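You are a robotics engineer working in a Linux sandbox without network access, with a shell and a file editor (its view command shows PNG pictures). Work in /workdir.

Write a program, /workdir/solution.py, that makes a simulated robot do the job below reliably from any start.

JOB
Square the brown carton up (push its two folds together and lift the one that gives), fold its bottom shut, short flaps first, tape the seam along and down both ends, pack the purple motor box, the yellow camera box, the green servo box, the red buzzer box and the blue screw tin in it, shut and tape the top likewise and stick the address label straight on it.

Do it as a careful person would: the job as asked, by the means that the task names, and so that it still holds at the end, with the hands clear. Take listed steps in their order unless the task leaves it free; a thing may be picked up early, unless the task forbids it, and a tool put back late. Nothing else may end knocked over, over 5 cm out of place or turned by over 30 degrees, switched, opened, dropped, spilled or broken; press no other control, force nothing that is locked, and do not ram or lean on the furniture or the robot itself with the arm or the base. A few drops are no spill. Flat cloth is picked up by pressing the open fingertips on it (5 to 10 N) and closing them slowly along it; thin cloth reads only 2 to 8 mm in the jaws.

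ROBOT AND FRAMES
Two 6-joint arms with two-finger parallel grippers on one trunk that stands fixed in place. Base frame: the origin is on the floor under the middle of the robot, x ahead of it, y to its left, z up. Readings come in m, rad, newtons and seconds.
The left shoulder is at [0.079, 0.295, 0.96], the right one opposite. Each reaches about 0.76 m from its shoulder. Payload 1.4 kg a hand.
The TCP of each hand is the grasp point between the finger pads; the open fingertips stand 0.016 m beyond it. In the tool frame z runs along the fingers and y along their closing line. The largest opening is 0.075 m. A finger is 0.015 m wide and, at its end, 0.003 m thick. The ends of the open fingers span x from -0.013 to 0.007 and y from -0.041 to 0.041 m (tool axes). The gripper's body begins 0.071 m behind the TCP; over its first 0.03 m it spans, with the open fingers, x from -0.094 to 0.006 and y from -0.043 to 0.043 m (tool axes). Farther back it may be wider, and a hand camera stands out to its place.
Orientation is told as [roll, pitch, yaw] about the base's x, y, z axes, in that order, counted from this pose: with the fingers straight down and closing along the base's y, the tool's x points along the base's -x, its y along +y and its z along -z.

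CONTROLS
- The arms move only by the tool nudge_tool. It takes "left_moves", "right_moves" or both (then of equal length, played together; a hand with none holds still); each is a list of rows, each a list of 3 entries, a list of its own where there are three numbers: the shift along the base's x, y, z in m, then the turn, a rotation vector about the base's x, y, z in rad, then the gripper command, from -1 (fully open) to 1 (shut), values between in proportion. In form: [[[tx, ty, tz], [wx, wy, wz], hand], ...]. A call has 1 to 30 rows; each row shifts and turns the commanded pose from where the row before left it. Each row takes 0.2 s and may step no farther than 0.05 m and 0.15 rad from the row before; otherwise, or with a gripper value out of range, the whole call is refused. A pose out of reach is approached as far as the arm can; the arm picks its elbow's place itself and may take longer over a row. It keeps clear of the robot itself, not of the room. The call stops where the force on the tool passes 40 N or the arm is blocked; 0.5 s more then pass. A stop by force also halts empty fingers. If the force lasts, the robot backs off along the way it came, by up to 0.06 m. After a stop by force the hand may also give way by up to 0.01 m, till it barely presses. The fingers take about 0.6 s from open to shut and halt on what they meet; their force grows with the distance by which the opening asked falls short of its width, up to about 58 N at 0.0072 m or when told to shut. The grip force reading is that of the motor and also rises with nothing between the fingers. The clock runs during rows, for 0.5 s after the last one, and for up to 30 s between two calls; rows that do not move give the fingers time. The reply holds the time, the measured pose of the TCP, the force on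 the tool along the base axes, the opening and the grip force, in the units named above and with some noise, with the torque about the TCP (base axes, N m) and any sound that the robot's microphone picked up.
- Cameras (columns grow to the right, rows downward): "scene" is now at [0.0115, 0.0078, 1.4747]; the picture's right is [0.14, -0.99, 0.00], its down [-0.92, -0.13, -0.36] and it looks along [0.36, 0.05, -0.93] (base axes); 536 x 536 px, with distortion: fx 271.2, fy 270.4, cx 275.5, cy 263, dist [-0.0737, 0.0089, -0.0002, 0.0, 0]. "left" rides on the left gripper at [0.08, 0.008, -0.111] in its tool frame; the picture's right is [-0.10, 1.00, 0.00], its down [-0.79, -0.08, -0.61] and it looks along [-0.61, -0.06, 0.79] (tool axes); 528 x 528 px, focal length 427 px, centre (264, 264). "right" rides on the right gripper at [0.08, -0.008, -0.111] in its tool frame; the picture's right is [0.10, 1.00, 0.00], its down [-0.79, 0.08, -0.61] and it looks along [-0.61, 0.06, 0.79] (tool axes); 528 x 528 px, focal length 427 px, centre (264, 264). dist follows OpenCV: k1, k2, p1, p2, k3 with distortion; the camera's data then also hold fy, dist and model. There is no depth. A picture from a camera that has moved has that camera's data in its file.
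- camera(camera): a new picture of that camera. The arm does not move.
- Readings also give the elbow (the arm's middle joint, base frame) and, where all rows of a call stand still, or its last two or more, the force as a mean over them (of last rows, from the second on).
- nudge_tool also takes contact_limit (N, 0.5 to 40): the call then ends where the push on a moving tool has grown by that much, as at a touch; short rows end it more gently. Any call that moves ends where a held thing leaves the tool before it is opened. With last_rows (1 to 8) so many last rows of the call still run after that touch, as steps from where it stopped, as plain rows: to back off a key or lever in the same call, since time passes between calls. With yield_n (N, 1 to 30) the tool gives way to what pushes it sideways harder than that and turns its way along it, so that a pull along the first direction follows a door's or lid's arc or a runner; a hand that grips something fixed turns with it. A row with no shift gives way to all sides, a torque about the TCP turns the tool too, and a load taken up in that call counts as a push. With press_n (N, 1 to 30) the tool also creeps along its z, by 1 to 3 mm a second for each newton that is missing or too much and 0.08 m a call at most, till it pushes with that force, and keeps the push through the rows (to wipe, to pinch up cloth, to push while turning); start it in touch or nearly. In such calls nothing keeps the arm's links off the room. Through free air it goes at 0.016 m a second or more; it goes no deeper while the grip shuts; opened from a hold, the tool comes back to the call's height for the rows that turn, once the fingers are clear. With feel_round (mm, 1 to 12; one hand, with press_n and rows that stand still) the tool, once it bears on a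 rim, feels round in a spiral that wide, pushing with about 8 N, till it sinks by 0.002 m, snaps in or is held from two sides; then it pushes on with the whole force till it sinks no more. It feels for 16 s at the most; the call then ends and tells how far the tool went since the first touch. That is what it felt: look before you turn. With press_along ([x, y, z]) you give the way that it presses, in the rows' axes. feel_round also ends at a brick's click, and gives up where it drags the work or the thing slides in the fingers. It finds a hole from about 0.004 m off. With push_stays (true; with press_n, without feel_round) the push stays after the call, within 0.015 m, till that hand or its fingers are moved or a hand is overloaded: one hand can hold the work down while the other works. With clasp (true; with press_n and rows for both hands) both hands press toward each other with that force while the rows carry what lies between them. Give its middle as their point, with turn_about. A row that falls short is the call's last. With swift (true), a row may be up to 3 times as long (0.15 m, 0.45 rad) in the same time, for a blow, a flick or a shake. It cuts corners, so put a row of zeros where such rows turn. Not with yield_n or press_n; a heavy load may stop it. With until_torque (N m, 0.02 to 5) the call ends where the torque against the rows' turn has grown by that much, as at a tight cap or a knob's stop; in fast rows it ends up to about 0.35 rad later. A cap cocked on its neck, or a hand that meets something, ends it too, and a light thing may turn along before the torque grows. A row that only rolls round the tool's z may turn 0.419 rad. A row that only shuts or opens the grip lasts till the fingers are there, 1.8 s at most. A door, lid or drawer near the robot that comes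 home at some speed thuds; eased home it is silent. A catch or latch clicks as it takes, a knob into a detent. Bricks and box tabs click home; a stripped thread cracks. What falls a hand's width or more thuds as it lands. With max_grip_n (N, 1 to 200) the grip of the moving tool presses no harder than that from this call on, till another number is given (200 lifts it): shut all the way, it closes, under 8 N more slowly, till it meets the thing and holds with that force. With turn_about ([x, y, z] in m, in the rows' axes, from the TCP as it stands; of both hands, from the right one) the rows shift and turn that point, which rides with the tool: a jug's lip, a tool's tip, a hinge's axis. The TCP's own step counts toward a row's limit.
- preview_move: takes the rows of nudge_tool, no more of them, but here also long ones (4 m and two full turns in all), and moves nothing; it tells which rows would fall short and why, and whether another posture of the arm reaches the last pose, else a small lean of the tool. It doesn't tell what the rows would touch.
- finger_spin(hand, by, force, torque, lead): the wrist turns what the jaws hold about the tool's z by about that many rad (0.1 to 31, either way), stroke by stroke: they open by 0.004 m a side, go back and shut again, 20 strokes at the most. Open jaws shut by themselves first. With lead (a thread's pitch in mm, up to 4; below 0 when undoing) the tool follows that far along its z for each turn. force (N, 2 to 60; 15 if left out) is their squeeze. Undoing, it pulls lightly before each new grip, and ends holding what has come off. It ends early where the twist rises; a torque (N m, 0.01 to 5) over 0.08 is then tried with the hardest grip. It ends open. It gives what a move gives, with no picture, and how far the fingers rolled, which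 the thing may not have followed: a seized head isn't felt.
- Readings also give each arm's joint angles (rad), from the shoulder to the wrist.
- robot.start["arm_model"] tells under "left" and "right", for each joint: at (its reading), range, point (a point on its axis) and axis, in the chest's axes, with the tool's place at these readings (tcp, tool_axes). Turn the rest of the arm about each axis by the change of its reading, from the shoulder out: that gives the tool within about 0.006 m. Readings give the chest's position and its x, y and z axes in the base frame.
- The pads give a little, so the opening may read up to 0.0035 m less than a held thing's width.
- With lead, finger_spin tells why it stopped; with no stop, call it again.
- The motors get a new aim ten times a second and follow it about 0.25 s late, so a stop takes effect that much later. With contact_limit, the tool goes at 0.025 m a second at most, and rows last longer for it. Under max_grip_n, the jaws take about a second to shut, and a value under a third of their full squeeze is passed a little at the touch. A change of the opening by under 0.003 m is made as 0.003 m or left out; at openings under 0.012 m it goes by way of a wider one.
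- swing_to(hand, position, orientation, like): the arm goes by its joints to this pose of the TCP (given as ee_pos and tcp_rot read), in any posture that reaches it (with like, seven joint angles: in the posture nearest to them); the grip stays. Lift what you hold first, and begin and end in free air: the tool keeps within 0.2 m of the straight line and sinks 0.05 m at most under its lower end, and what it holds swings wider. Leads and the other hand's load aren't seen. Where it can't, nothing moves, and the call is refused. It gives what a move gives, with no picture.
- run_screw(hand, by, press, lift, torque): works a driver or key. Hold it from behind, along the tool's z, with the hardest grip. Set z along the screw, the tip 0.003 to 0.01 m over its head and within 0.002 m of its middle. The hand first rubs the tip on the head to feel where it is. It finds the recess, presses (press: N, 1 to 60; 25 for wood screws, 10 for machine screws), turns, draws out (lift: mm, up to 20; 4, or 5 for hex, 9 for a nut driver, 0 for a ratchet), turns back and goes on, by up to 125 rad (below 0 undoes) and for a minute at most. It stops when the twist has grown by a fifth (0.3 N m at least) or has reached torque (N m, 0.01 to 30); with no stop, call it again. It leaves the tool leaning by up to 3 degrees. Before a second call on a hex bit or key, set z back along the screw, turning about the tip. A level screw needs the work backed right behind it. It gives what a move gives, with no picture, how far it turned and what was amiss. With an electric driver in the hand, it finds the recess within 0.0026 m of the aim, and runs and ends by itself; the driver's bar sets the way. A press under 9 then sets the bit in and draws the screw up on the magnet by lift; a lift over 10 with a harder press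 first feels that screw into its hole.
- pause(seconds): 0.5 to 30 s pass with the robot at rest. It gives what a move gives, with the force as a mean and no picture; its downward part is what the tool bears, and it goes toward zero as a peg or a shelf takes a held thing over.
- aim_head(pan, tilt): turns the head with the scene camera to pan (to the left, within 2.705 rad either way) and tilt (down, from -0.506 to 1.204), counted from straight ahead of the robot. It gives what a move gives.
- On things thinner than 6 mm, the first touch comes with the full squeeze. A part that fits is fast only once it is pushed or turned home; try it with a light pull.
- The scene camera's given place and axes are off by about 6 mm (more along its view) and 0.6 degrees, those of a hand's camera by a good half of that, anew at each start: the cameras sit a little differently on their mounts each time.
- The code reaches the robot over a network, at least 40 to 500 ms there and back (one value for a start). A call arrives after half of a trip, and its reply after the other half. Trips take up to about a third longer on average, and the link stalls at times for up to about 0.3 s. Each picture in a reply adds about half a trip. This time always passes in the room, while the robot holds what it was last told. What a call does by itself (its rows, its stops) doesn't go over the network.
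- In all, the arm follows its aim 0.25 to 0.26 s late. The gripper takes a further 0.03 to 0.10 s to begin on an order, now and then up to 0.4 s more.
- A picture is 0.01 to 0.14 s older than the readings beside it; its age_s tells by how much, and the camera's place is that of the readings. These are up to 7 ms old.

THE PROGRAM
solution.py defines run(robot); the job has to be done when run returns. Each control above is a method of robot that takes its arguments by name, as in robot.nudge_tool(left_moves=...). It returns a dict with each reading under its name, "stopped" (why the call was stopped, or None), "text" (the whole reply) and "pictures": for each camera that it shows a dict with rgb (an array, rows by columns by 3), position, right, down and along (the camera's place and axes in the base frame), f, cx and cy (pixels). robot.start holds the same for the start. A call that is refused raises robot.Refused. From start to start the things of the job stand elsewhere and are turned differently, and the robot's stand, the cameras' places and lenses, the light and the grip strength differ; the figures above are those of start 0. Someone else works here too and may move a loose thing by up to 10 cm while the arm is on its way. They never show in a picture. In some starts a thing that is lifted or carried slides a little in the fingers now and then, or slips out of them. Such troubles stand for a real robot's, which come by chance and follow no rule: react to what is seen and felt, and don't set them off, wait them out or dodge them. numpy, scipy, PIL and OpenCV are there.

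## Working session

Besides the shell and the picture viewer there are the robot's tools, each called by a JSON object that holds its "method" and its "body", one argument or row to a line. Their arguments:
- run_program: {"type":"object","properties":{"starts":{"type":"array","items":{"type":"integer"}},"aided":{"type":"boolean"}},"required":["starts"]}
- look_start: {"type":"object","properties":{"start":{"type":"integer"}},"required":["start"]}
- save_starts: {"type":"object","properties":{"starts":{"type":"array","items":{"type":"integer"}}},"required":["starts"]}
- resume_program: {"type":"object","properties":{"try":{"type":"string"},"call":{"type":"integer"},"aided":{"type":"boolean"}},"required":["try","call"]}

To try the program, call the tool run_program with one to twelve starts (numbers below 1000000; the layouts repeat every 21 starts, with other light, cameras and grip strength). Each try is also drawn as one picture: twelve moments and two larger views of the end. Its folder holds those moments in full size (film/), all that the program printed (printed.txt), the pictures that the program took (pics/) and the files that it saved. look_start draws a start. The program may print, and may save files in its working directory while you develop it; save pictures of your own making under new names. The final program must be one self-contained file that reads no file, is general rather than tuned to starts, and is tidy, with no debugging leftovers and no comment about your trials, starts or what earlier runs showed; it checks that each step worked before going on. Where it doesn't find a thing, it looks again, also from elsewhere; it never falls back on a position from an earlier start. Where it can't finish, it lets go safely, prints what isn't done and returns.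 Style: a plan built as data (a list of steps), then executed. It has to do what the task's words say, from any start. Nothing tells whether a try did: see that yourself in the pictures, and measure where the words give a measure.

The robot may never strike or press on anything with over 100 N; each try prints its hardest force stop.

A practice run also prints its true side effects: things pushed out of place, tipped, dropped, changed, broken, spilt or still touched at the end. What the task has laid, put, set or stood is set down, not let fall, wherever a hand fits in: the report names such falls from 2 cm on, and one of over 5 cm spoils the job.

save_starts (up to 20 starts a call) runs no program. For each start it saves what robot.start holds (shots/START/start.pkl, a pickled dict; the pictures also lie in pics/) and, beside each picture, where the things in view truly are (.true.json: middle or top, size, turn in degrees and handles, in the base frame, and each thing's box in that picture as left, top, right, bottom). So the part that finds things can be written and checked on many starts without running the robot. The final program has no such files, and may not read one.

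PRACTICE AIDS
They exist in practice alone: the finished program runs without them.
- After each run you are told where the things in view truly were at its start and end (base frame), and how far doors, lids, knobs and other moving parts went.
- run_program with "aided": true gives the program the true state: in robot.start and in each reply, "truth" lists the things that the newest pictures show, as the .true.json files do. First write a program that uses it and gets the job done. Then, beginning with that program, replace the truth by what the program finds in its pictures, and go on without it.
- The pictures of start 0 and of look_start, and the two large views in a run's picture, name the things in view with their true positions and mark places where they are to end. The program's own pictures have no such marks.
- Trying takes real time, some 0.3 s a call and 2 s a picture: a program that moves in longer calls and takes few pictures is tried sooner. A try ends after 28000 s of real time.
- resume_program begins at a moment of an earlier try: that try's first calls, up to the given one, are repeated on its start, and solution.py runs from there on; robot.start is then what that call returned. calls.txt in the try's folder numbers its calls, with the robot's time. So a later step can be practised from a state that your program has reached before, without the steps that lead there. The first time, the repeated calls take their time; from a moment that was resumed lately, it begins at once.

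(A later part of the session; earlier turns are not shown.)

```bash
cd /workdir && cat src/i_*.py src/j_*.py
```

```text
# ---------------------------------------------------------------------------------------------------------------------
# Moving the standing carton, folding its flaps and turning it over
# ---------------------------------------------------------------------------------------------------------------------

# Where the carton is best reached for a job, as (x, y, yaw), half the length and width that it needs there, and the
# part of that which has to be on the table.
Spot = namedtuple('Spot', 'place half foot', defaults=[HALF[:2]])
OPENING_SPOT = Spot(vec(0.47, 0.05, 90), vec(0.21, 0.125), vec(0.11, 0.14))
SHORT_FLAP_SPOT = Spot(vec(0.45, 0.03, 90), vec(0.135, 0.1))
TAPING_SPOT = Spot(vec(0.45, 0.0, 158), vec(0.15, 0.11))
PACKING_SPOT = Spot(vec(0.44, 0.03, 90), vec(0.17, 0.1))


def work_spot(cell, spot):
    """The nearest place to a spot where the carton stands well on the table and clear of other things."""
    shifts = grid(np.arange(-0.05, 0.1, 0.01), np.arange(-0.08, 0.09, 0.01), [0]).T
    middles, R = level(spot.place, TABLE + 0.04) + shifts, yawed(spot.place[2])
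    area = middles[:, None] + grid(*(np.linspace(-h, h, 9) for h in spot.half), [0]).T @ R.T
    corners = middles[:, None] + grid(*((-h, h) for h in spot.foot), [0]).T @ R.T
    cost = norm(shifts) + 5 * np.maximum(-0.004 - cell.world[BENCH].room(corners).min(1), 0)
    for name, thing in cell.world.things.items():
        if name not in (BENCH, CARTON):
            overlap = np.maximum(0.01 - box_gaps(area - 0.02 * Z * (name in SIZES), 0, thing.boxes()).min(1), 0)
            cost += overlap * (1.5 if name in SIZES else 10)
    return level(middles[cost.argmin()], spot.place[2])


def drag(cell, goal):
    """Pinches an upright flap and slides the carton to a place, or half way there."""
    carton, rig = cell.carton, cell.rig
    change, u = np.r_[goal[:2] - carton.place[:2], wrap(goal[2] - carton.place[2], 180)], np.linspace(0, 1, 7)
    fixed = cell.world.boxes(CARTON, BENCH, *SIZES)
    courses = [carton.place + change * np.stack([u ** k, u ** k, u ** (1 / k)], -1) for k in (1, 0.4, 2.5)]
    sweeps = [joined(*(carton.changed(place=place).balls(0.008) for place in course)) for course in courses]
    best = int(np.argmax([min(box_gaps(*sweep, fixed).min(), 0.01) for sweep in sweeps]))
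    cell.need_room(sweeps[best])
    pitch, turn, aside = options(range(-50, 51, 10), (1, -1), (0, -0.03, 0.03))
    candidates = []
    for stops, side in itertools.product(([0, 0, 1, 2, 3, 4, 5, 6, 6], [0, 0, 1, 2, 3, 3]), range(4)):
        flap, places = carton.boxes()[3 * side + 2], courses[best][stops]
        if abs(carton.flaps[1, side]) > 25:
            continue
        along, turns = flap.axes[:, 1], yawed(places[:, 2] - carton.place[2])
        point = flap.centre + flap.axes[:, 0] * (PINCH - FLAP / 2) + times(aside, along) - level(carton.place)
        p = level(places) + apply(turns, point)
        p[:, [0, -1]] += 0.055 * Z
        R = turns @ tool(leaning(along, pitch), times(turn, along))
        cost = 0.003 * np.abs(pitch) + 3 * np.abs(aside) + 0.5 * (pitch * turn > 25) + 0.5 * (len(stops) < 9)
        for hand in SIDE:
            choice = cell.choose(hand, (p, R), 0.05, cost, (CARTON,))
            candidates.append(choice._replace(index=places[-1]))
    choice = best_of(*candidates)
    hand, servo = choice.hand, Servo(rig)
    cell.travel(hand, choice.way[0], 0.05)
    way = cell.confirm(CARTON, choice.way[:2], 'scene') + choice.way[2:]
    servo.go({hand: way[0]})
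    servo.go({hand: way[1]}, step=0.015)
    if caught := rig.jaws(hand, 0, max_grip_n=200) > 0.001:
        cell.rig.go({hand: [shifted(pose, servo.lead[hand]) for pose in way[2:-1]]}, step=0.012, turn=0.08)
        servo.go({hand: way[-2]})
        cell.expect(CARTON, place=choice.index)
    rig.jaws(hand, 0.04)
    rig.nudge(hand, 0.055 * Z)
    require(caught, 'the fingers missed the flap')


def slide_to(cell, spot):
    for attempt in range(5):
        cell.look(CARTON)
        cell.see_carton(skew=2, flaps=4)
        carton, goal = cell.carton, work_spot(cell, spot)
        slack = 1 + attempt / 4
        if norm(goal[:2] - carton.place[:2]) < 0.014 * slack and abs(wrap(goal[2] - carton.place[2], 180)) < 4 * slack:
            return
        drag(cell, goal)
    raise Trouble('the carton does not get to its place')


def away(normal):
    """The level direction along a wall that leads away from the robot."""
    along = np.cross(normal, Z)
    return along * np.sign(along[0])


def crease_short_flap(cell, hand):
    """One hand backs the opposite wall. The other folds the flap in with one finger and then squeezes it against its
    wall, so that it stays shut."""
    carton, rig, helper = cell.carton, cell.rig, OTHER[hand]
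    side, hinge, out = carton.side(Y * SIDE[hand])
    ahead, push = away(out), 0.012
    lean, pitch, turn = options((38, 29), (5, 20, 35, 45), (1, -1))
    wall = carton.side(-out)[1] - 0.012 * ahead - 0.025 * Z
    poses = at(wall - times(vec(0.04, CARD / 2 - push), out), tool(leaning(out, lean) + times(tan(pitch), ahead),
                                                                  times(turn, ahead)), 0.018 * Z)
    brace = best_of(cell.choose(helper, poses, 0, 0.002 * (pitch - lean), (CARTON,)))

    a, r = np.arange(0, 111, 10), 0.058
    inside = np.r_[-0.035, -0.02, r * sin(a) - 0.005 * cos(a), 0.045, 0.03, 0.013, 0.003, 0.05, 0.05]
    height = np.r_[r, r, r * cos(a) + 0.002 * sin(a), [-0.02] * 5, 0.035]
    widths = np.r_[[OPEN] * (len(a) + 2), 0.055, 0.035, 0.02, 0, OPEN, OPEN]
    high, low = options(range(0, 51, 5), range(0, 36, 5))
    R = tool(leaning(ahead, low + (high - low) * (height + 0.02) / (r + 0.02)), -ahead)
    poses = at(hinge - 0.012 * ahead + times(push - inside + widths / 2, out) + times(height, Z), R, TIP)
    cost = 0.002 * high + 0.005 * low + 0.002 * np.abs(high - low)
    fold = best_of(cell.choose(hand, poses, OPEN, cost, (CARTON,), other=brace.swept))

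    cell.travel(helper, brace.way[0], 0)
    cell.travel(hand, shifted(fold.way[0], 0.01 * out), OPEN)
    way = cell.confirm(CARTON, brace.way + [pose + (width,) for pose, width in zip(fold.way, widths)], 'scene')
    cell.rig.go({helper: way[1]}, step=0.015)
    servo = Servo(rig, 0.02)
    try:
        for pose in way[3:-2]:
            servo.go({hand: pose}, hold=3 * (pose[2] == 0), max_grip_n=200)
    finally:
        rig.move({hand: shifted(way[-2], servo.lead[hand])}, 0.008, hold=1)
        rig.move({hand: way[-1]})
        rig.move({helper: way[0]})
    cell.carton.flaps[1, side] = 100


def fold_bottom_short_flaps(cell):
    for attempt in range(6):
        unfolded = [hand for hand, angle in zip(SIDE, cell.see_flap_pair()) if angle < 78]
        if not unfolded:
            return
        if abs(wrap(cell.carton.place[2] - SHORT_FLAP_SPOT.place[2], 180)) > 14:
            slide_to(cell, SHORT_FLAP_SPOT)
        crease_short_flap(cell, unfolded[0])
    raise Trouble('a short flap does not stay shut')


def plan_flap_pair(cell, angles, gaps, reach, face, axes, spot):
    """Waypoints for both hands' tips on the flaps to the left and right: at some angles, gaps and reaches from the
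    hinge, on the outer (1) or inner (-1) face. axes(out, ahead, pitch) gives the tool's axes."""
    choices, pitch = {}, options(range(0, 46, 5))[0]
    for hand in SIDE:
        _, hinge, out = cell.carton.side(Y * SIDE[hand])
        up, off = times(cos(angles), Z) - times(sin(angles), out), times(sin(angles), Z) + times(cos(angles), out)
        points = hinge + times(reach, up) + times(face * (CARD / 2 + gaps), off)
        R = axes(out, away(out), pitch)
        choices[hand] = best_of(cell.choose(hand, at(points, R, spot), 0, 0.005 * pitch, (CARTON,))).way
    return choices


def sweep_flap_pair(cell, ways, last, dwell=0):
    """Takes both hands through their waypoints: feeling its way up to the last one given, and briskly from there."""
    rig, count = cell.rig, len(ways['left'])
    for hand in SIDE:
        cell.travel(hand, ways[hand][0], 0)
    way = cell.confirm(CARTON, ways['left'] + ways['right'], 'scene')
    ways, servo = {'left': way[:count], 'right': way[count:]}, Servo(rig)
    for i in range(last + 1):
        if servo.go({hand: ways[hand][i] for hand in SIDE}) or (i > 1 and servo.worst() > 0.022):
            rig.move({hand: ways[hand][i::-1] for hand in SIDE}, 0.015)
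            raise Trouble('a flap jams')
    if dwell:
        rig.call('pause', seconds=dwell)
    cell.rig.go({hand: ways[hand][last + 1:] for hand in SIDE}, step=0.015)


def fold_long_flaps(cell):
    """Folds both long flaps down at once; they spring back half way."""
    for attempt in range(4):
        now = cell.see_flap_pair()
        if now.min() > 42:
            return
        require(attempt < 3, 'the long flaps do not fold')
        first = min(now.min(), 0)
        angles = np.r_[first, first, np.linspace(first, 90, 10), 94, 70, 50, 0]
        gaps = np.r_[0.038, 0.018, np.linspace(0.0025, 0.0005, 11), 0.011, 0.016, 0]
        ways = plan_flap_pair(cell, angles, gaps, np.r_[[0.058] * 15, 0.085], 1, lambda out, ahead, pitch: tool(
            leaning(-out, 33) + times(tan(pitch * np.interp(angles, (0, 94), (1, 0.7))), ahead), -ahead), TIP)
        sweep_flap_pair(cell, ways, 12)
        cell.expect_flap_pair(52)


def flare_short_flaps(cell):
    """Bends the top's short flaps outwards, out of the way of the packing hands."""
    for attempt in range(4):
        now = cell.see_flap_pair()
        if now.max() < -22:
            return
        require(attempt < 3, 'the short flaps do not stay open')
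        first = max(now.max(), 0)
        angles = np.r_[first, first, np.linspace(first + 10, -70, 6), -50, -30, -20]
        ways = plan_flap_pair(cell, angles, np.r_[0.022, 0.022, np.zeros(9)], np.r_[0.095, [0.055] * 9, 0.1], -1,
                              lambda out, ahead, pitch: tool(leaning(-out, 30) + times(tan(pitch), ahead), out),
                              vec(0.006, 0, 0.016))
        sweep_flap_pair(cell, ways, 7)
        cell.expect_flap_pair(-33)


def fold_top_short_flaps(cell):
    """Folds both short flaps far into the carton and holds them there, so that they spring back no more than level."""
    for attempt in range(4):
        now = cell.see_flap_pair()
        if now.min() > 77:
            return
        require(attempt < 3, 'the short flaps do not stay shut')
        first = min(now.min() - 5, 50)
        angles = np.r_[first, first, np.linspace(first, 128 + 5 * attempt, 13), 100, 80, 60, 40, 20]
        lean = np.interp(angles, (0, 100), (50, 29))
        ways = plan_flap_pair(cell, angles, np.r_[0.03, 0.015, np.zeros(17), 0.01], np.r_[0.07, [0.055] * 18, 0.07], 1,
                              lambda out, ahead, pitch: tool(leaning(-out, lean) + times(tan(pitch), ahead), out),
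                              vec(-0.013, 0, 0.016))
        sweep_flap_pair(cell, ways, 14, 22)
        cell.expect_flap_pair(82)


def turn_over(cell):
    """Both hands clamp the open flaps that the carton stands on between their fingertips, off its middle. Lifted, it
    swings over about that line, and is set down on its taped end."""
    cell.look(CARTON)
    carton, rig, corner = cell.carton, cell.rig, vec(0.006, 0, 0.016)
    left = carton.side(Y)[2]
    ahead, pivot = away(left), vec(0.04, 0, -0.088)
    turns = vec(0, 5, 10, 20, 30, 40, 50, 60, 70, 80, 90, 100, 110, 120, 131, 140, 150, 155, 160, 165, 170, 175, 180)
    swing = about(-Y, turns)
    rise = np.maximum(*(apply(swing, pivot + vec(HALF[0], 0, z))[:, 2] for z in (LONG_HINGE + FLAP, -HALF[2] + 0.001)))
    forth = apply(swing, pivot + 0.012 * Z)[:, 0] + np.interp(turns, (0, 90, 140, 165, 180), (0, 0.02, 0.03, -0.01, -0.01))
    line = level(carton.place, TABLE) + times(forth, ahead) + times(rise + np.interp(turns, (131, 150, 155), (0, 0.015, 0)), Z)
    line = np.vstack([line[0] + 0.02 * Z, line[0], line, line[-1], line[-1] + 0.05 * Z])
    gaps = np.r_[0.025, 0.008, np.zeros(len(turns)), 0.03, 0.035]
    cell.need_room(joined(carton.balls(0.006), carton.changed(place=carton.place + 0.025 * ahead).balls(0.006)))
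    ways, (pitch, lean) = {}, options((40, 30, 50), (35, 28))
    for hand in SIDE:
        out = left * SIDE[hand]
        R = tool(leaning(-out, lean) + times(tan(pitch), ahead), -ahead)
        poses = at(line + times(HALF[1] + 0.002 + gaps, out), R, corner)
        ways[hand] = best_of(cell.choose(hand, poses, 0, 0.005 * np.abs(pitch - 40) - 0.01 * lean, (CARTON,), room=0.008)).way
    for hand in SIDE:
        cell.travel(hand, ways[hand][0], 0)
    way = cell.confirm(CARTON, ways['left'] + ways['right'], 'scene')
    ways, servo = {'left': way[:len(line)], 'right': way[len(line):]}, Servo(rig)
    servo.go({hand: ways[hand][1] for hand in SIDE})
    lead = {hand: servo.lead[hand] / 2 for hand in SIDE}
    for stage in np.split(np.arange(2, len(turns) + 2), (1, 3, 5, 7, 9, 11, 13, 15, 17, 19, 21, 22)):
        cell.rig.go({hand: [rig.arms[hand].pressing(shifted(ways[hand][i], lead[hand]), 7 * SIDE[hand] * left, corner)
                        for i in stage] for hand in SIDE}, step=0.01)
        for hand in SIDE:
            miss = rig.pose(hand)[0] - ways[hand][stage[-1]][0]
            lead[hand] = np.clip(lead[hand] - 0.6 * (miss - left * (miss @ left)) * (stage[0] > 2), -0.02, 0.02)
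    cell.rig.go({hand: ways[hand][-2:] for hand in SIDE}, step=0.008)
    cell.expect(CARTON, place=carton.place + ahead * (forth[-1] + pivot[0]), flaps=np.array([[90.0] * 4, [0.0] * 4]))
    cell.see_carton(3, 1, 6)


# ---------------------------------------------------------------------------------------------------------------------
# Picking the things up, setting them aside and packing them
# ---------------------------------------------------------------------------------------------------------------------

# The hand that packs a thing, its place in the carton (to the left, ahead) and how far the hand may lean there. The
# places leave room for the short flaps to be folded far in.
Slot = namedtuple('Slot', 'hand left ahead leans')
SLOTS = {TIN: Slot('right', 0.085, 0, (36, 50)), RED: Slot('left', -0.068, 0, (25, 40)),
         GREEN: Slot('right', 0.030, 0.027, (12, 25)), YELLOW: Slot('right', -0.014, 0.027, (5, 12)),
         PURPLE: Slot('left', -0.005, -0.028, (5, 15))}
FLOOR = TABLE + 0.0065
Grasp = namedtuple('Grasp', 'choice facing pitch width depth')


def grasps(item, crosswise=True):
    """Ways to take a thing from above: groups of (facing, pitch, width between the jaws, depth along the facing)."""
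    pitches = range(0, 56, 5)
    if item.round:
        return [(*options(range(0, 360, 15), pitches), *item.size[:2])]
    groups = [(*options(item.place[2] + vec(90, 270), pitches), *item.size[:2])]
    return groups + [(*options(item.place[2] + vec(0, 180), pitches), *item.size[1::-1])] * crosswise


def grasp_poses(item, facing, pitch, heights):
    point = level(item.place, TABLE + max(item.size[2] - 0.012, 0.02)) + times(heights + 0 * pitch, Z)
    return point, tool(leaning(heading(facing), pitch), -heading(facing))


def plan_grasp(cell, name):
    """The best grasp from which a thing can be lowered into its slot."""
    item, slot, found = cell.world[name], SLOTS[name], []
    for (facing, pitch, width, depth), slack in itertools.product(grasps(item, name != RED), (0.02, 0.013)):
        mismatch = np.abs(pitch - np.clip(pitch, *slot.leans))
        cost = 0.006 * mismatch + 0.001 * np.abs(pitch - np.mean(slot.leans)) + 9 * (mismatch > 25) - 15 * slack
        choice = cell.choose(slot.hand, grasp_poses(item, facing, pitch, vec(0.06, 0.03, 0)), width + slack, cost,
                             (name, BENCH), room=0.008)
        if choice.way and mismatch[choice.index] <= 25:
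            found.append(Grasp(choice, facing[choice.index, 0], pitch[choice.index, 0], width + slack, depth))
    return max(found, key=lambda grasp: grasp.choice.score, default=None)


def pick(cell, name, hand, way, width):
    """Takes a thing by way of three waypoints and lifts it. Returns its pose in the tool frame."""
    rig, servo = cell.rig, Servo(cell.rig)
    cell.travel(hand, way[0], width)
    way = cell.confirm(name, way, hand, 'scene')
    for pose in way[1], way[2], way[2]:
        require(not servo.go({hand: pose}, step=0.015), f'the hand met something beside the {name}')
    item = cell.world[name]
    if np.abs(rig.jaws(hand, 0, max_grip_n=20) - item.size).min() > 0.006:
        rig.jaws(hand, width)
        rig.move({hand: way[0]}, 0.02)
        raise Trouble(f'the fingers missed the {name}')
    (p, R), (centre, axes) = rig.pose(hand), item.pose()
    spot = (centre - p) @ R * vec(1, 0, 1)
    cell.load[hand] = np.array([np.r_[spot, norm(item.size) / 2 - 0.008]])
    cell.world.things.pop(name)
    cell.notes[hand] = name, item, rig.opening(hand)
    carry(cell, hand, lambda: cell.rig.go({hand: way[0]}, step=0.02))
    return spot, R.T @ axes


def carry(cell, hand, move):
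    """Makes a move with a thing in the hand. A thing that is lost on the way is looked for afresh."""
    name, item, width = cell.notes[hand]
    try:
        move()
    finally:
        if cell.rig.opening(hand) < width - 0.008:
            cell.load[hand], cell.world.things[name] = NO_LOAD, item
            del cell.notes[hand]
            cell.rig.take_over(hand)
            raise Trouble(f'the {name} slipped out of the fingers')


def let_go(cell, hand, way, lead):
    """Opens the jaws a little and takes the hand back along some waypoints."""
    cell.rig.jaws(hand, cell.notes.pop(hand)[2] + 0.012)
    cell.load[hand] = NO_LOAD
    cell.rig.go({hand: [shifted(pose, lead) for pose in way]}, step=0.02)


def free_places(cell, name, keep_out):
    """Places on the table for a thing, the best first: near, clear of all else, and outside the work's area."""
    item, world = cell.world[name], cell.world
    points = grid(np.arange(0.28, 0.66, 0.015), np.arange(-0.5, 0.5, 0.015), [TABLE + item.height]).T
    points = points[(world[BENCH].room(points) > 0.035) & (norm(points - item.pose()[0]) < 0.3)]
    gap = box_gaps(points[:, None], 0.03, world.boxes(name, BENCH)).min(1)
    if keep_out:
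        gap = np.minimum(gap, (norm(points[:, None] - keep_out[0]) - keep_out[1]).min(1) - 0.022)
    middle = level(work_spot(cell, TAPING_SPOT), points[0, 2])
    cost = (0.3 * norm(points - item.pose()[0]) + 2 * np.maximum(0.04 - gap, 0)
            + 2 * np.maximum(0.21 - norm(points - middle), 0)
            + np.maximum(0.04 - box_gaps(points[:, None], 0.03, cell.notes.get('reserved', BODY)).min(1), 0))
    return points[gap > 0.012][np.argsort(cost[gap > 0.012])]


def set_aside(cell, name, keep_out=None):
    """Moves a thing to a free place, turned so that it can be packed from there."""
    item, world, home = cell.world[name], cell.world, cell.rig.arms[SLOTS[name].hand].home
    blocked = None
    for point in free_places(cell, name, keep_out)[:120:3]:
        moved = item.changed(place=level(point, bearing(point - home) + 90))
        cell.world = world.having({name: moved})
        later = plan_grasp(cell, name)
        cell.world = world
        if not later or later.choice.blockers:
            continue
        found, period = [], 180 if item.size[0] > item.size[1] else 90
        for (facing, pitch, width, _), hand, slack in itertools.product(grasps(item), SIDE, (0.02, 0.013)):
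            turn = wrap(moved.place[2] - item.place[2], period) * (not item.round)
            poses = zip(grasp_poses(item, facing, pitch, vec(0.06, 0.03, 0)),
                        grasp_poses(moved, facing + turn, pitch, vec(0.06, 0.02, 0.001)))
            poses = [np.concatenate([np.broadcast_to(part, (len(pitch), 3) + part.shape[2:]) for part in pair], 1)
                     for pair in poses]
            choice = cell.choose(hand, poses, width + slack, 0.002 * pitch - 15 * slack, (name, BENCH), room=0.008)
            found.append((choice, width + slack))
        choice, width = max(found, key=lambda pair: pair[0].score)
        if choice.way and not choice.blockers:
            break
        blocked = blocked or choice.blockers and choice
    else:
        raise InTheWay(blocked.blockers, blocked.swept) if blocked else Trouble(f'there is no place for the {name}')
    hand, way, servo = choice.hand, choice.way, Servo(cell.rig)
    pick(cell, name, hand, way[:3], width)
    carry(cell, hand, lambda: cell.travel(hand, way[3]))
    carry(cell, hand, lambda: [servo.go({hand: pose}, step=0.015) for pose in way[3:]])
    let_go(cell, hand, way[4:2:-1], servo.lead[hand])
    cell.world.things[name] = moved


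def plan_descent(cell, name, grasp, held):
    """Waypoints that lower a thing, held at some pose in the tool frame, into its slot."""
    slot, item, carton = SLOTS[name], cell.notes[SLOTS[name].hand][1], cell.carton
    left = carton.side(Y)[2]
    ahead, inwards = away(left), -left * SIDE[slot.hand]
    lean, extra = options(np.linspace(*slot.leans, 4), range(0, 41, 8))
    u = vec(1, 0.75, 0.5, 0.25, 0.1, 0)
    R = about(np.cross(-Z, ahead), 7 * slot.ahead / 0.027) @ tool(leaning(inwards, lean), -inwards)
    corners = held[0] + grid(*((-h, h) for h in item.size / 2 * (0.85, 0.85, 1) ** np.int_(item.round))).T @ held[1].T
    drop = apply(R[:, :, None], corners)[..., 2].min(-1)
    middle = level(carton.place) + left * slot.left + ahead * slot.ahead
    p = level(middle - apply(R, held[0])) + times(FLOOR + 0.001 - drop, Z)
    p = p + times(u, 0.165 * Z - 0.6 * slot.ahead * ahead)
    R = about(np.cross(heading(bearing(middle - cell.rig.arms[slot.hand].home)), Z), extra * np.maximum(2 * u - 1, 0)) @ R
    load, cell.load[slot.hand] = cell.load[slot.hand], NO_LOAD
    choice = cell.choose(slot.hand, (p, R), cell.notes[slot.hand][2] + 0.004, 0.006 * np.abs(lean - grasp.pitch)
                         + 0.002 * extra, (CARTON, BENCH), [plate._replace(half=plate.half - 0.004) for plate in
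                                                            carton.boxes()], room=0.008)
    cell.load[slot.hand] = load
    return best_of(choice).way


def in_carton(cell, name, pictures):
    """Whether pictures show a thing's colour inside the carton."""
    item, (p, R) = Item(name), cell.carton.pose()
    points = level(p, FLOOR + 0.8 * item.size[2]) + grid(np.arange(-0.104, 0.105, 0.004),
                                                         np.arange(-0.068, 0.069, 0.004), [0]).T @ R.T
    for picture in pictures:
        shown = points[sample(picture.likeness(item.colour) * picture.clear, picture.project(points)[:, None])[:, 0] > 0.5]
        for plate in cell.carton.solids():
            shown = shown[entry(plate.corners, picture.p, shown - picture.p) > 1]
        if len(shown) * 0.004 ** 2 > 0.15 * item.area:
            return True
    return False


def pack(cell, name):
    rig, hand = cell.rig, SLOTS[name].hand
    cell.look(CARTON)
    if not in_carton(cell, name, cell.pictures('scene')):
        cell.look(name)
        if not (grasp := plan_grasp(cell, name)):
            set_aside(cell, name)
            cell.look(name)
            require(grasp := plan_grasp(cell, name), f'the {name} cannot be taken')
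        held = pick(cell, name, hand, best_of(grasp.choice).way, grasp.width)
        way, servo, item = plan_descent(cell, name, grasp, held), Servo(rig), cell.notes[hand][1]
        carry(cell, hand, lambda: cell.travel(hand, way[0]))
        carry(cell, hand, lambda: [servo.go({hand: pose}, step=0.015) for pose in way])
        let_go(cell, hand, way[-2::-1], servo.lead[hand])
        if not in_carton(cell, name, cell.pictures(hand, 'scene')):
            cell.park()
            if not in_carton(cell, name, [cell.view(hand, cell.carton.pose()[0], -Z + 0.2 * X, 0.3)]):
                cell.world.things[name] = item
                raise Trouble(f'the {name} is not in the carton')
    cell.world.things.pop(name, None)
```

```bash
cd /workdir && cat src/k_*.py src/l_*.py src/y_*.py
```

```text
# ---------------------------------------------------------------------------------------------------------------------
# The tape gun
# ---------------------------------------------------------------------------------------------------------------------

# The gun is moved about with the hand's camera towards its handle's end, but taping needs the camera towards the
# nose. The wrist can only take it that way once it has been laid down crosswise.
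Grip = namedtuple('Grip', 'spot axes')                  # the TCP and the tool's axes in the gun's frame
GUN_WEIGHT, GUN_MIDDLE = 5.0, vec(0.02, 0, 0)
GUN_DROOP = vec(0.02, 0.0067, 0.0148, 0.461, 0.491, 0.762), vec(0.002, 0.008, 0.047)
GRIP_GIVE = 1 / 33                                      # rad per N m that the gun turns in the jaws
HANDLE = 0.0217


def gun_grip(camera_side, pitch=20):
    return Grip(vec(-0.06, -0.017, -0.003), tool(leaning(X, pitch), camera_side * X))


def hand_on_gun(p, R, grip):
    return p + apply(R, grip.spot), R @ grip.axes


def hold_gun(cell, grip):
    cell.notes['grip'] = grip
    cell.load['right'] = np.c_[(GUN_BALLS[:, :3] - grip.spot) @ grip.axes, GUN_BALLS[:, 3]]
    cell.rig.arms['right'].payload = GUN_WEIGHT, (GUN_MIDDLE - grip.spot) @ grip.axes
    cell.rig.renew_aim('right')


def drop_gun(cell, gun):
    del cell.notes['grip']
    cell.load['right'], cell.rig.arms['right'].payload, cell.world.things[GUN] = NO_LOAD, (0.0, np.zeros(3)), gun
    cell.rig.renew_aim('right')


def held_gun(cell):
    """The pose of the gun in the hand."""
    (p, R), grip = cell.rig.pose('right'), cell.notes['grip']
    return at(p, R @ grip.axes.T, grip.spot)


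def check_gun(cell):
    if cell.rig.opening('right') < HANDLE / 2:
        p, R = held_gun(cell)
        drop_gun(cell, Gun(level(p, bearing(R[:, 0]))))
        cell.rig.take_over('right')
        raise Trouble('the tape gun slipped out of the fingers')


def measure_grip(cell, *cameras):
    """Finds how the gun sits in the jaws."""
    check_gun(cell)
    (p, R), grip, screens = cell.rig.pose('right'), cell.notes['grip'], cell.world.screens()
    pictures = [cell.rig.picture(camera) for camera in cameras]

    def changed(values):
        return Grip(grip.spot + values[:3], spin(values[3:]) @ grip.axes)

    def stage(values):
        return gun_solids(*at(p, R @ changed(values).axes.T, changed(values).spot)) + screens, pictures

    result = fit(stage, np.zeros(6), vec(0.006, 0.002, 0.006, 0.03, 0.09, 0.02), (1, 0.5, 0.2), (3, 2, 1.2))
    require(result.match > 0.7 * GOOD_MATCH, 'the tape gun is not to be made out in the hand')
    hold_gun(cell, changed(result.values))


def gun_command(cell, pose, force=np.zeros(3)):
    """The command under which the hand with the gun rests at a pose while the roller is pushed with a force."""
    arm, grip = cell.rig.arms['right'], cell.notes['grip']
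    q = arm.joints(*pose)
    require(np.isfinite(q).all(), 'a pose is out of reach')
    droop = GUN_DROOP[0] * arm.torques(q, GUN_DROOP[1] @ grip.axes, -Z)
    return arm.pose(q - droop - JOINT_GIVE * arm.torques(q, (ROLLER - grip.spot) @ grip.axes, force))


def gun_ways(gun, grip, heights):
    p, R = hand_on_gun(*gun.pose(), grip)
    return p + times(heights, Z), np.broadcast_to(R, (len(heights), 3, 3))


def take_gun(cell, grips):
    """Takes the gun by its handle, with the best of some grips, and lifts it."""
    cell.look(GUN)
    rig, gun, servo = cell.rig, cell.world[GUN], Servo(cell.rig)
    poses = [np.array(part) for part in zip(*(gun_ways(gun, grip, vec(0.07, 0.035, 0)) for grip in grips))]
    choice = best_of(cell.choose('right', poses, 0.05, 0.02 * np.arange(len(grips)), (GUN, BENCH)))
    cell.travel('right', choice.way[0], 0.05)
    way = cell.confirm(GUN, choice.way, 'right', 'scene')
    for pose in way[1], way[2], way[2]:
        servo.go({'right': pose}, step=0.02)
    if abs(rig.jaws('right', 0, max_grip_n=200) - HANDLE) > 0.005:
        rig.jaws('right', 0.05)
        rig.move({'right': way[0]})
        raise Trouble('the fingers missed the tape gun')
    cell.notes.setdefault('gun home', cell.world[GUN])
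    cell.world.things.pop(GUN)
    hold_gun(cell, grips[choice.index])
    rig.move({'right': shifted(way[2], 0.1 * Z)}, 0.02, hold=1)
    measure_grip(cell, 'right', 'scene')


def lay_gun(cell, gun):
    rig, servo = cell.rig, Servo(cell.rig)
    way = [gun_command(cell, pose) for pose in zip(*gun_ways(gun, cell.notes['grip'], vec(0.09, 0.03, 0.003)))]
    try:
        cell.travel('right', way[0])
    finally:
        check_gun(cell)
    measure_grip(cell, 'right', 'scene')
    way = list(zip(*gun_ways(gun, cell.notes['grip'], vec(0.04, 0.015, 0.001))))
    for pose in way:
        rig.move({'right': gun_command(cell, shifted(pose, servo.lead['right']))}, 0.012, hold=1)
        servo.lead['right'] -= 0.8 * (rig.pose('right')[0] - pose[0])
    rig.jaws('right', 0.05)
    drop_gun(cell, gun)
    cell.rig.go({'right': shifted(way[-1], 0.08 * Z)}, step=0.025)


def crosswise_place(cell, home):
    """A place near its home where the gun can lie crosswise, in reach of both grips and out of the work's way."""
    world, arm = cell.world, cell.rig.arms['right']
    x, y, yaw = grid(np.arange(0.36, 0.62, 0.02), np.arange(-0.42, -0.24, 0.015), range(55, 111, 6))
    R = yawed(yaw)
    p = np.stack([x, y, 0 * x + TABLE + Gun.height], -1) - R @ ROLL
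    margin = np.min([arm.reach(shifted(hand_on_gun(p, R, gun_grip(side)), z * Z)) for side in (1, -1) for z in (0, 0.1)], 0)
    support = np.minimum(world[BENCH].room(p + R @ ROLL) - 0.06, world[BENCH].room(p + R @ ROLLER) - 0.01)
    centres = p[:, None] + GUN_BALLS[:, :3] @ np.swapaxes(R, 1, 2)
    middle = level(work_spot(cell, TAPING_SPOT), p[0, 2])
    cost = (3 * np.maximum(0.25 - margin, 0) + 9 * (margin < 0.06) + 9 * (support < 0)
            + 8 * np.maximum(0.2 - norm(centres - middle).min(1), 0) + 0.2 * norm(p - home.pose()[0]))
    for name in set(world.things) - {BENCH, GUN, CARTON}:
        gap = box_gaps(centres, GUN_BALLS[:, 3], world[name].boxes()).min(1)
        cost += (gap < 0.008) * (0.5 if name in SIZES else 9) + 4 * np.clip(0.04 - gap, 0, 0.04)
    require(cost.min() < 9, 'there is no place to lay the tape gun crosswise')
    return Gun(level(p[cost.argmin()], yaw[cost.argmin()]))


def carrying_grips():
    return [gun_grip(-1, pitch) for pitch in (20, 30, 10)]


def taping_grips():
    return [gun_grip(1, pitch) for pitch in (20, 15)]


def lay_gun_crosswise(cell):
    cell.look(GUN)
    if abs(wrap(cell.world[GUN].place[2] - 80)) > 35:
        gun = crosswise_place(cell, cell.world[GUN])
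        cell.notes['reserved'] = gun.boxes()
        cell.need_room(gun.balls(0.015))
        take_gun(cell, carrying_grips())
        lay_gun(cell, gun)


def put_gun_back(cell):
    home = cell.notes['gun home']
    for attempt in range(4):
        cell.look(GUN)
        error = cell.world[GUN].place - home.place
        if norm(error[:2]) < 0.025 and abs(wrap(error[2])) < 12:
            return
        require(attempt < 3, 'the tape gun does not get back to its place')
        take_gun(cell, carrying_grips())
        lay_gun(cell, home)


class Roller:
    """Guides the gun's roller in the middle plane of the carton and follows the faces that it feels. A point of its
    path is (s, z, tilt): along the seam towards the robot and up from the carton's middle, and the handle's slope."""

    def __init__(self, cell):
        self.cell, self.lead = cell, np.zeros(3)
        self.middle, self.along = cell.carton.pose()[0], cell.carton.side(-X)[2]

    def axes(self, tilt):
        nose, back = -cos(tilt) * self.along - sin(tilt) * Z, cos(tilt) * Z - sin(tilt) * self.along
        return np.array([nose, back, np.cross(nose, back)]).T

    def pose(self, s, z, tilt, shift=0.0):
        point, R = self.middle + s * self.along + z * Z + shift, self.axes(tilt)
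        return hand_on_gun(point - R @ ROLLER, R, self.cell.notes['grip'])

    def give(self, tilt, force):
        """How far the roller yields to a force as the gun turns in the jaws."""
        R = self.axes(tilt)
        lever = R @ (ROLLER - self.cell.notes['grip'].spot)
        return np.cross(R[:, 2], lever) * (R[:, 2] @ np.cross(lever, force)) * GRIP_GIVE

    def felt(self, normal):
        """The force on the roller, from how far the joints trail their command."""
        rig, grip, arm = self.cell.rig, self.cell.notes['grip'], self.cell.rig.arms['right']
        q, trust = rig.joints('right'), 1 / vec(2, 4, 4, 10, 10, 10)
        trail = q - arm.joints(*rig.aim['right']) - GUN_DROOP[0] * arm.torques(q, GUN_DROOP[1] @ grip.axes, -Z)
        per_newton = JOINT_GIVE * arm.torques(q, (ROLLER - grip.spot) @ grip.axes, normal) * trust
        return per_newton @ (trail * trust) / (per_newton @ per_newton)

    def go(self, s, z, tilt, face=0, force=0.0, left=None):
        """Moves to a point, pressing on a face: -90 is the far wall, 0 the top and 90 the near wall."""
        cell, normal = self.cell, self.along * sin(face) + Z * cos(face)
        pose = self.pose(s, z, tilt, self.lead - self.give(tilt, normal * force))
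        try:
            cell.rig.go({'right': gun_command(cell, pose, normal * force), **({'left': left} if left else {})},
                    step=0.008, turn=0.05)
        finally:
            check_gun(cell)
        p, R = held_gun(cell)
        miss = p + R @ ROLLER - (self.middle + s * self.along + z * Z)
        miss += self.give(tilt, normal * self.felt(normal)) if force else 0
        depth = normal * (normal @ miss) * (force > 0)
        self.lead = np.clip(self.lead - 0.6 * (miss - depth), -0.015, 0.015)
        if force >= 3:
            self.middle = self.middle + 0.7 * depth
            require(norm(miss) < 0.018, 'the roller has lost the carton')

    def round_edge(self, s, faces, tilt):
        for face in faces:
            self.go(s + 0.0135 * sin(face), 0.047 + 0.0135 * cos(face), tilt)

    def sweep(self, points):
        """The balls of the right arm and the gun at some points of the path."""
        arm = self.cell.rig.arms['right']
        q = np.array([arm.joints(*self.pose(*point)) for point in points])
        require(arm.margin(q).min() > 0, 'the tape gun cannot reach the whole seam')
        return joined(arm.balls(q, self.cell.hand('right')))


LEG = 0.006                                             # the roller's height on the walls at the ends of the tape
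FAR_WALL = [(-0.147, 0.015, 78), (-0.124, LEG, 78), (-0.103, 0.06, 76)]
NEAR_WALL = [(0.1, 0.058, 42), (0.124, 0.047, 40), (0.124, LEG, 38), (0.13, LEG, 62), (0.165, LEG, 62)]


def plan_flap_hold(cell, roller):
    """Waypoints for the left jaws to press both long flaps down, astride the seam."""
    s, pitch = options((0.03, 0.045, 0.06), (30, 20, 40))
    heights, widths = vec(0.115, 0.1, 0.085, 0.07, 0.058, 0.05, 0.047), vec(55, 55, 55, 47.5, 41.5, 37.5, 36) / 1000
    poses = at(roller.middle + times(s, roller.along) + times(heights, Z),
               tool(leaning(-roller.along, pitch), roller.along), vec(0.003, 0, 0.016))
    choice = best_of(cell.choose('left', poses, 0.055, 3 * s + 0.005 * np.abs(pitch - 30), (CARTON,),
                                 other=roller.sweep(FAR_WALL)))
    return [pose + (width,) for pose, width in zip(choice.way, widths)]


def plan_top_hold(cell, roller):
    """Waypoints for the left fingertips to press on the top, clear of the gun at the near wall."""
    arm, left = cell.rig.arms['left'], np.cross(roller.along, Z)
    s, pitch, swing, roll = options((-0.05, -0.03), range(10, 51, 10), range(-100, 1, 20), range(0, 360, 30))
    R = tool(leaning(yawed(swing) @ -roller.along, pitch), yawed(roll) @ roller.along)
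    poses = at(roller.middle + times(s, roller.along) + 0.035 * left + times(HALF[2] + vec(0.03, 0.008, 0), Z), R, 0.018 * Z)
    points, axes, p, _ = arm.chain(arm.joints(poses[0][:, -1], R[:, 0]))
    twist = np.nan_to_num(norm((np.cross(p[:, None] - points, Z) * axes).sum(-1)[:, 3:]))
    top = Box(roller.middle, yawed(bearing(roller.along)), HALF - 0.014 * Z)
    return best_of(cell.choose('left', poses, 0, 1.5 * twist, (CARTON,), [top], roller.sweep(NEAR_WALL))).way


def run_tape(cell):
    """Rolls the tape up the far wall, along the seam and down the near wall, and cuts it there."""
    rig, roller, left_arm = cell.rig, Roller(cell), cell.rig.arms['left']
    along, press = roller.along, 4.5
    hold, pressed = plan_flap_hold(cell, roller), 0.018 * Z
    cell.travel('right', gun_command(cell, roller.pose(*FAR_WALL[0])))
    roller.go(-0.142, LEG, 78)
    measure_grip(cell, 'right', 'scene')
    cell.travel('left', hold[0])
    servo = Servo(rig)
    for pose in hold[:-1]:
        servo.go({'left': pose})
    down = shifted(hold[-1], level(servo.lead['left']))
    cell.rig.go({'left': left_arm.pressing(down, 16 * Z, pressed)}, step=0.005, turn=0.03, hold=2)
    cell.expect_flap_pair(90)
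    cell.measure_carton(cell.pictures('scene', 'left', 'right'), 0.5)
    roller.middle = cell.carton.pose()[0]

    roller.go(-0.135, LEG, 78)
    roller.go(-0.128, LEG, 78)
    roller.go(-0.124, LEG, 78, -90, 1)
    roller.go(-0.124, LEG, 78, -90, press, left_arm.pressing(down, 16 * Z + 3.5 * along, pressed))
    for z in (0.016, 0.026, 0.036, 0.04):
        roller.go(-0.124, z, 78, -90, press)
    roller.go(-0.126, 0.04, 78, left=left_arm.pressing(down, 10 * Z, pressed))
    roller.round_edge(-HALF[0], (-90, -45, 0), 77)
    roller.go(-0.103, 0.059, 76)
    for s, force in ((-0.103, 2), (-0.103, press), (-0.095, press)):
        roller.go(s, 0.057, 76, 0, force)

    cell.rig.go({'left': down}, step=0.008)
    aside = 0.025 * Z + 0.11 * np.cross(along, Z) + 0.04 * along
    cell.rig.go({'left': [shifted(down, 0.02 * Z), shifted(down[:2], aside) + (0,)]}, step=0.02)
    for s in (-0.07, -0.04, -0.01, 0.02, 0.05, 0.08, 0.092):
        roller.go(s, 0.057, np.interp(s, (-0.1, 0.1), (74, 43)), 0, press)

    over, close, down = plan_top_hold(cell, roller)
    cell.travel('left', over, 0)
    servo = Servo(rig)
    servo.go({'left': close})
    down = shifted(down, level(servo.lead['left']))
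    cell.rig.go({'left': down}, step=0.01)
    cell.rig.go({'left': left_arm.pressing(down, 18 * Z, pressed)}, step=0.005, turn=0.03, hold=2)
    roller.go(0.103, 0.057, 41, 0, press)
    roller.go(0.103, 0.06, 41)
    roller.round_edge(HALF[0], (0, 45, 90), 38)
    roller.go(0.127, 0.037, 38)
    roller.go(0.124, 0.037, 38, 90, 1.5)
    roller.go(0.124, 0.037, 38, 90, press, left_arm.pressing(down, 18 * Z - 3 * along, pressed))
    for z in (0.026, 0.016, LEG):
        roller.go(0.124, z, 38, 90, press)
    for s, tilt in ((0.124, 46), (0.125, 54), (0.13, 62)):
        roller.go(s, LEG, tilt, 90, 2.9)
    cell.rig.go({'right': shifted(rig.aim['right'], 0.04 * along), 'left': left_arm.pressing(down, 10 * Z, pressed)}, step=0.01)
    cell.rig.go({'left': [down, over]}, step=0.01)


def tape_seam(cell):
    cell.look(CARTON, GUN)
    cell.see_carton(0.5, 0, 6)
    rest = cell.world[GUN]
    take_gun(cell, taping_grips())
    run_tape(cell)
    cell.park('left')
    lay_gun(cell, rest)
    require(cell.see_flap_pair().min() > 80, 'the tape does not hold the flaps')
    cell.carton.flaps[1] = 90


# ---------------------------------------------------------------------------------------------------------------------
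# The label
# ---------------------------------------------------------------------------------------------------------------------

LABEL_BITE = 0.018                                      # how far the fingertips reach over the label's free end
LABEL_ASIDE = 0.033                                     # from the seam to the label's middle


def label_axes(ahead, slope, swing, turn):
    """Tool axes with the jaws above and below a label that slopes down ahead; the fingers are swung in its plane."""
    down, across = times(cos(slope), ahead) - times(sin(slope), Z), np.cross(Z, ahead)
    return tool(times(cos(swing), down) + times(sin(swing), across),
                times(turn * cos(swing), across) - times(turn * sin(swing), down))


def plan_label(cell):
    """Waypoints for the left hand to pull the label off the feeder and to lay it on the carton."""
    (centre, A), carton = cell.world[FEEDER].pose(), cell.carton
    inwards, ahead = -A[:, 0], carton.side(X)[2]
    slope, swing, turn, side = options((20, 28, 36), range(-60, 61, 15), (-1, 1), (1, -1))
    s = LABEL_BITE - LABEL[0] / 2 - vec(0.058, 0.038, 0.023, 0.01, 0, 0.002, 0.01, 0.023, 0.038, 0.048)
    z = vec(0.005, 0, 0, 0, 0, 0.012, 0.03, 0.055, 0.08, 0.12)
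    taking = at(centre + times(s, inwards) + times(z, Z), label_axes(inwards, slope, swing, turn), TIP)
    z = vec(0.1, 0.08, 0.068, 0.055, 0.04, 0.025, 0.014, 0.007)
    s = np.r_[[-0.02] * 3, LABEL[0] / 2 - np.sqrt((LABEL[0] - LABEL_BITE) ** 2 - z[3:] ** 2)]
    s, z = np.r_[s, s[-1] - vec(0.008, 0.016, 0.025, 0.04, 0.06)], np.r_[z, 0.0146, 0.016, 0.018, 0.021, 0.05]
    middle = carton.pose()[0] + HALF[2] * Z + times(side * LABEL_ASIDE, np.cross(Z, ahead))
    laying = at(middle + times(s, ahead) + times(z, Z), label_axes(ahead, np.maximum(slope - 6, 22), swing, turn), TIP)
    poses = [np.concatenate([np.broadcast_to(part, taking[0].shape[:1] + (count,) + part.shape[2:])
                             for part, count in zip(pair, (10, len(s)))], 1) for pair in zip(taking, laying)]
    top = Box(*carton.pose(), HALF - 0.024 * Z)
    cost = 0.01 * slope + 0.003 * np.abs(swing) + 0.03 * (turn - side)
    choice = best_of(cell.choose('left', poses, 0.03, cost, (FEEDER, CARTON), [top]))
    return choice.way[:10], choice.way[10:], middle[choice.index, 0], ahead


def plan_wipe(cell, middle, ahead, holding):
    """Waypoints for the right fingertips to press the label on, from its far part to the end that was held."""
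    arm = cell.rig.arms['left']
    pitch, swing, turn = options((20, 30, 40), range(0, 360, 30), (1, -1))
    R = tool(leaning(heading(swing), pitch), times(turn, np.cross(Z, ahead)))
    poses = at(middle + times(vec(0.035, 0.035, 0.035, 0), ahead) + times(vec(0.03, 0.008, 0, 0), Z), R, TIP + 0.002 * Z)
    top = Box(*cell.carton.pose(), HALF - 0.014 * Z)
    return best_of(cell.choose('right', poses, 0, 0.003 * pitch, (CARTON,), [top],
                               arm.balls(arm.joints(*holding), hand_balls(0.014)), 0.02)).way


def stick_label(cell):
    """The left hand lays the label down, far end first; the right one presses it on before the left one lets go."""
    cell.look(CARTON, FEEDER)
    rig, servo = cell.rig, Servo(cell.rig)
    taking, laying, middle, ahead = plan_label(cell)
    over, close, far, halfway = plan_wipe(cell, middle, ahead, laying[7])
    cell.travel('left', taking[0], 0.032)
    taking = cell.confirm(FEEDER, taking, 'left', 'scene')
    for pose in taking[:5]:
        servo.go({'left': pose})
    rig.jaws('left', 0, max_grip_n=200)
    for pose in taking[5:]:
        servo.go({'left': pose})
    cell.expect(FEEDER, loaded=False)
    R = laying[0][1]
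    cell.load['left'] = np.array([np.r_[TIP + (s * ahead + y * np.cross(Z, ahead) + z * Z) @ R, 0.02]
                                  for y in (-0.02, 0.02) for s, z in ((0.02, -0.012), (0.06, -0.045))])
    cell.travel('left', laying[0])
    cell.load['left'], servo = NO_LOAD, Servo(rig)
    for pose in laying[1:8]:
        servo.go({'left': pose})
    cell.travel('right', over, 0)
    wiping = Servo(rig)
    wiping.go({'right': close})

    def wipe(pose):
        pressing = rig.arms['right'].pressing(shifted(pose, level(wiping.lead['right'])), 6 * Z)
        cell.rig.go({'right': pressing}, step=0.006, hold=1)

    wipe(far)
    wipe(halfway)
    rig.jaws('left', 0.014)
    for pose in laying[8:]:
        servo.go({'left': pose})
    cell.park('left')
    wipe(shifted(halfway, -0.05 * ahead))
    cell.rig.go({'right': shifted(halfway, 0.04 * Z - 0.05 * ahead)})
    cell.park()


# ---------------------------------------------------------------------------------------------------------------------
# The plan
# ---------------------------------------------------------------------------------------------------------------------

Step = namedtuple('Step', 'text action arguments', defaults=[()])

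PLAN = [
    Step('find the things and calibrate the arms', get_ready),
    Step('square the carton up', square_up),
    Step('stand it bottom up', stand_up),
    Step('slide it in front of the robot', slide_to, [SHORT_FLAP_SPOT]),
    Step("fold the bottom's short flaps", fold_bottom_short_flaps),
    Step('lay the tape gun ready', lay_gun_crosswise),
    Step('turn the carton for taping', slide_to, [TAPING_SPOT]),
    Step("fold the bottom's long flaps", fold_long_flaps),
    Step('tape the bottom', tape_seam),
    Step('turn the carton over', turn_over),
    Step('turn it for packing', slide_to, [PACKING_SPOT]),
    Step("bend the top's short flaps out", flare_short_flaps),
    *(Step(f'pack the {name}', pack, [name]) for name in SLOTS),
    Step("fold the top's short flaps", fold_top_short_flaps),
    Step('turn the carton for taping', slide_to, [TAPING_SPOT]),
    Step("fold the top's long flaps", fold_long_flaps),
    Step('tape the top', tape_seam),
    Step('stick the label on', stick_label),
    Step('put the tape gun back', put_gun_back),
    Step('take the hands clear', Cell.park),
]


def let_go_safely(cell):
    """Sets down what the hands hold and takes them up and away."""
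    for hand in SIDE:
        cell.rig.take_over(hand)
        cell.rig.nudge(hand, 0.04 * Z, step=0.01)


def clear_way(cell, obstruction, depth=0):
    for name in obstruction.names:
        cell.look(name)
        try:
            set_aside(cell, name, obstruction.swept)
        except InTheWay as further:
            require(depth < 2, str(further))
            clear_way(cell, InTheWay(further.names, joined(obstruction.swept, further.swept)), depth + 1)
            set_aside(cell, name, obstruction.swept)


def carry_out(cell, step):
    """Does a step, making room and trying again where need be. Returns what went wrong in the end, if anything."""
    failures, obstruction = [], None
    for _ in range(10):
        try:
            if obstruction:
                pending, obstruction = obstruction, None
                clear_way(cell, pending)
            step.action(cell, *step.arguments)
            return None
        except InTheWay as trouble:
            obstruction = trouble
        except Trouble as trouble:
            print(f'{step.text}: {trouble}')
            failures += [trouble] * (not isinstance(trouble, Moved))
            let_go_safely(cell)
            if len(failures) == 3:
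                break
    return str(failures[-1] if failures else 'there is no room')


def run(robot):
    cell = Cell(robot)
    for index, step in enumerate(PLAN):
        if reason := carry_out(cell, step):
            print(f'Stopped, because {reason}. Not done: ' + '; '.join(step.text for step in PLAN[index:]))
            return
    print('The carton is packed, taped and labelled.')
```

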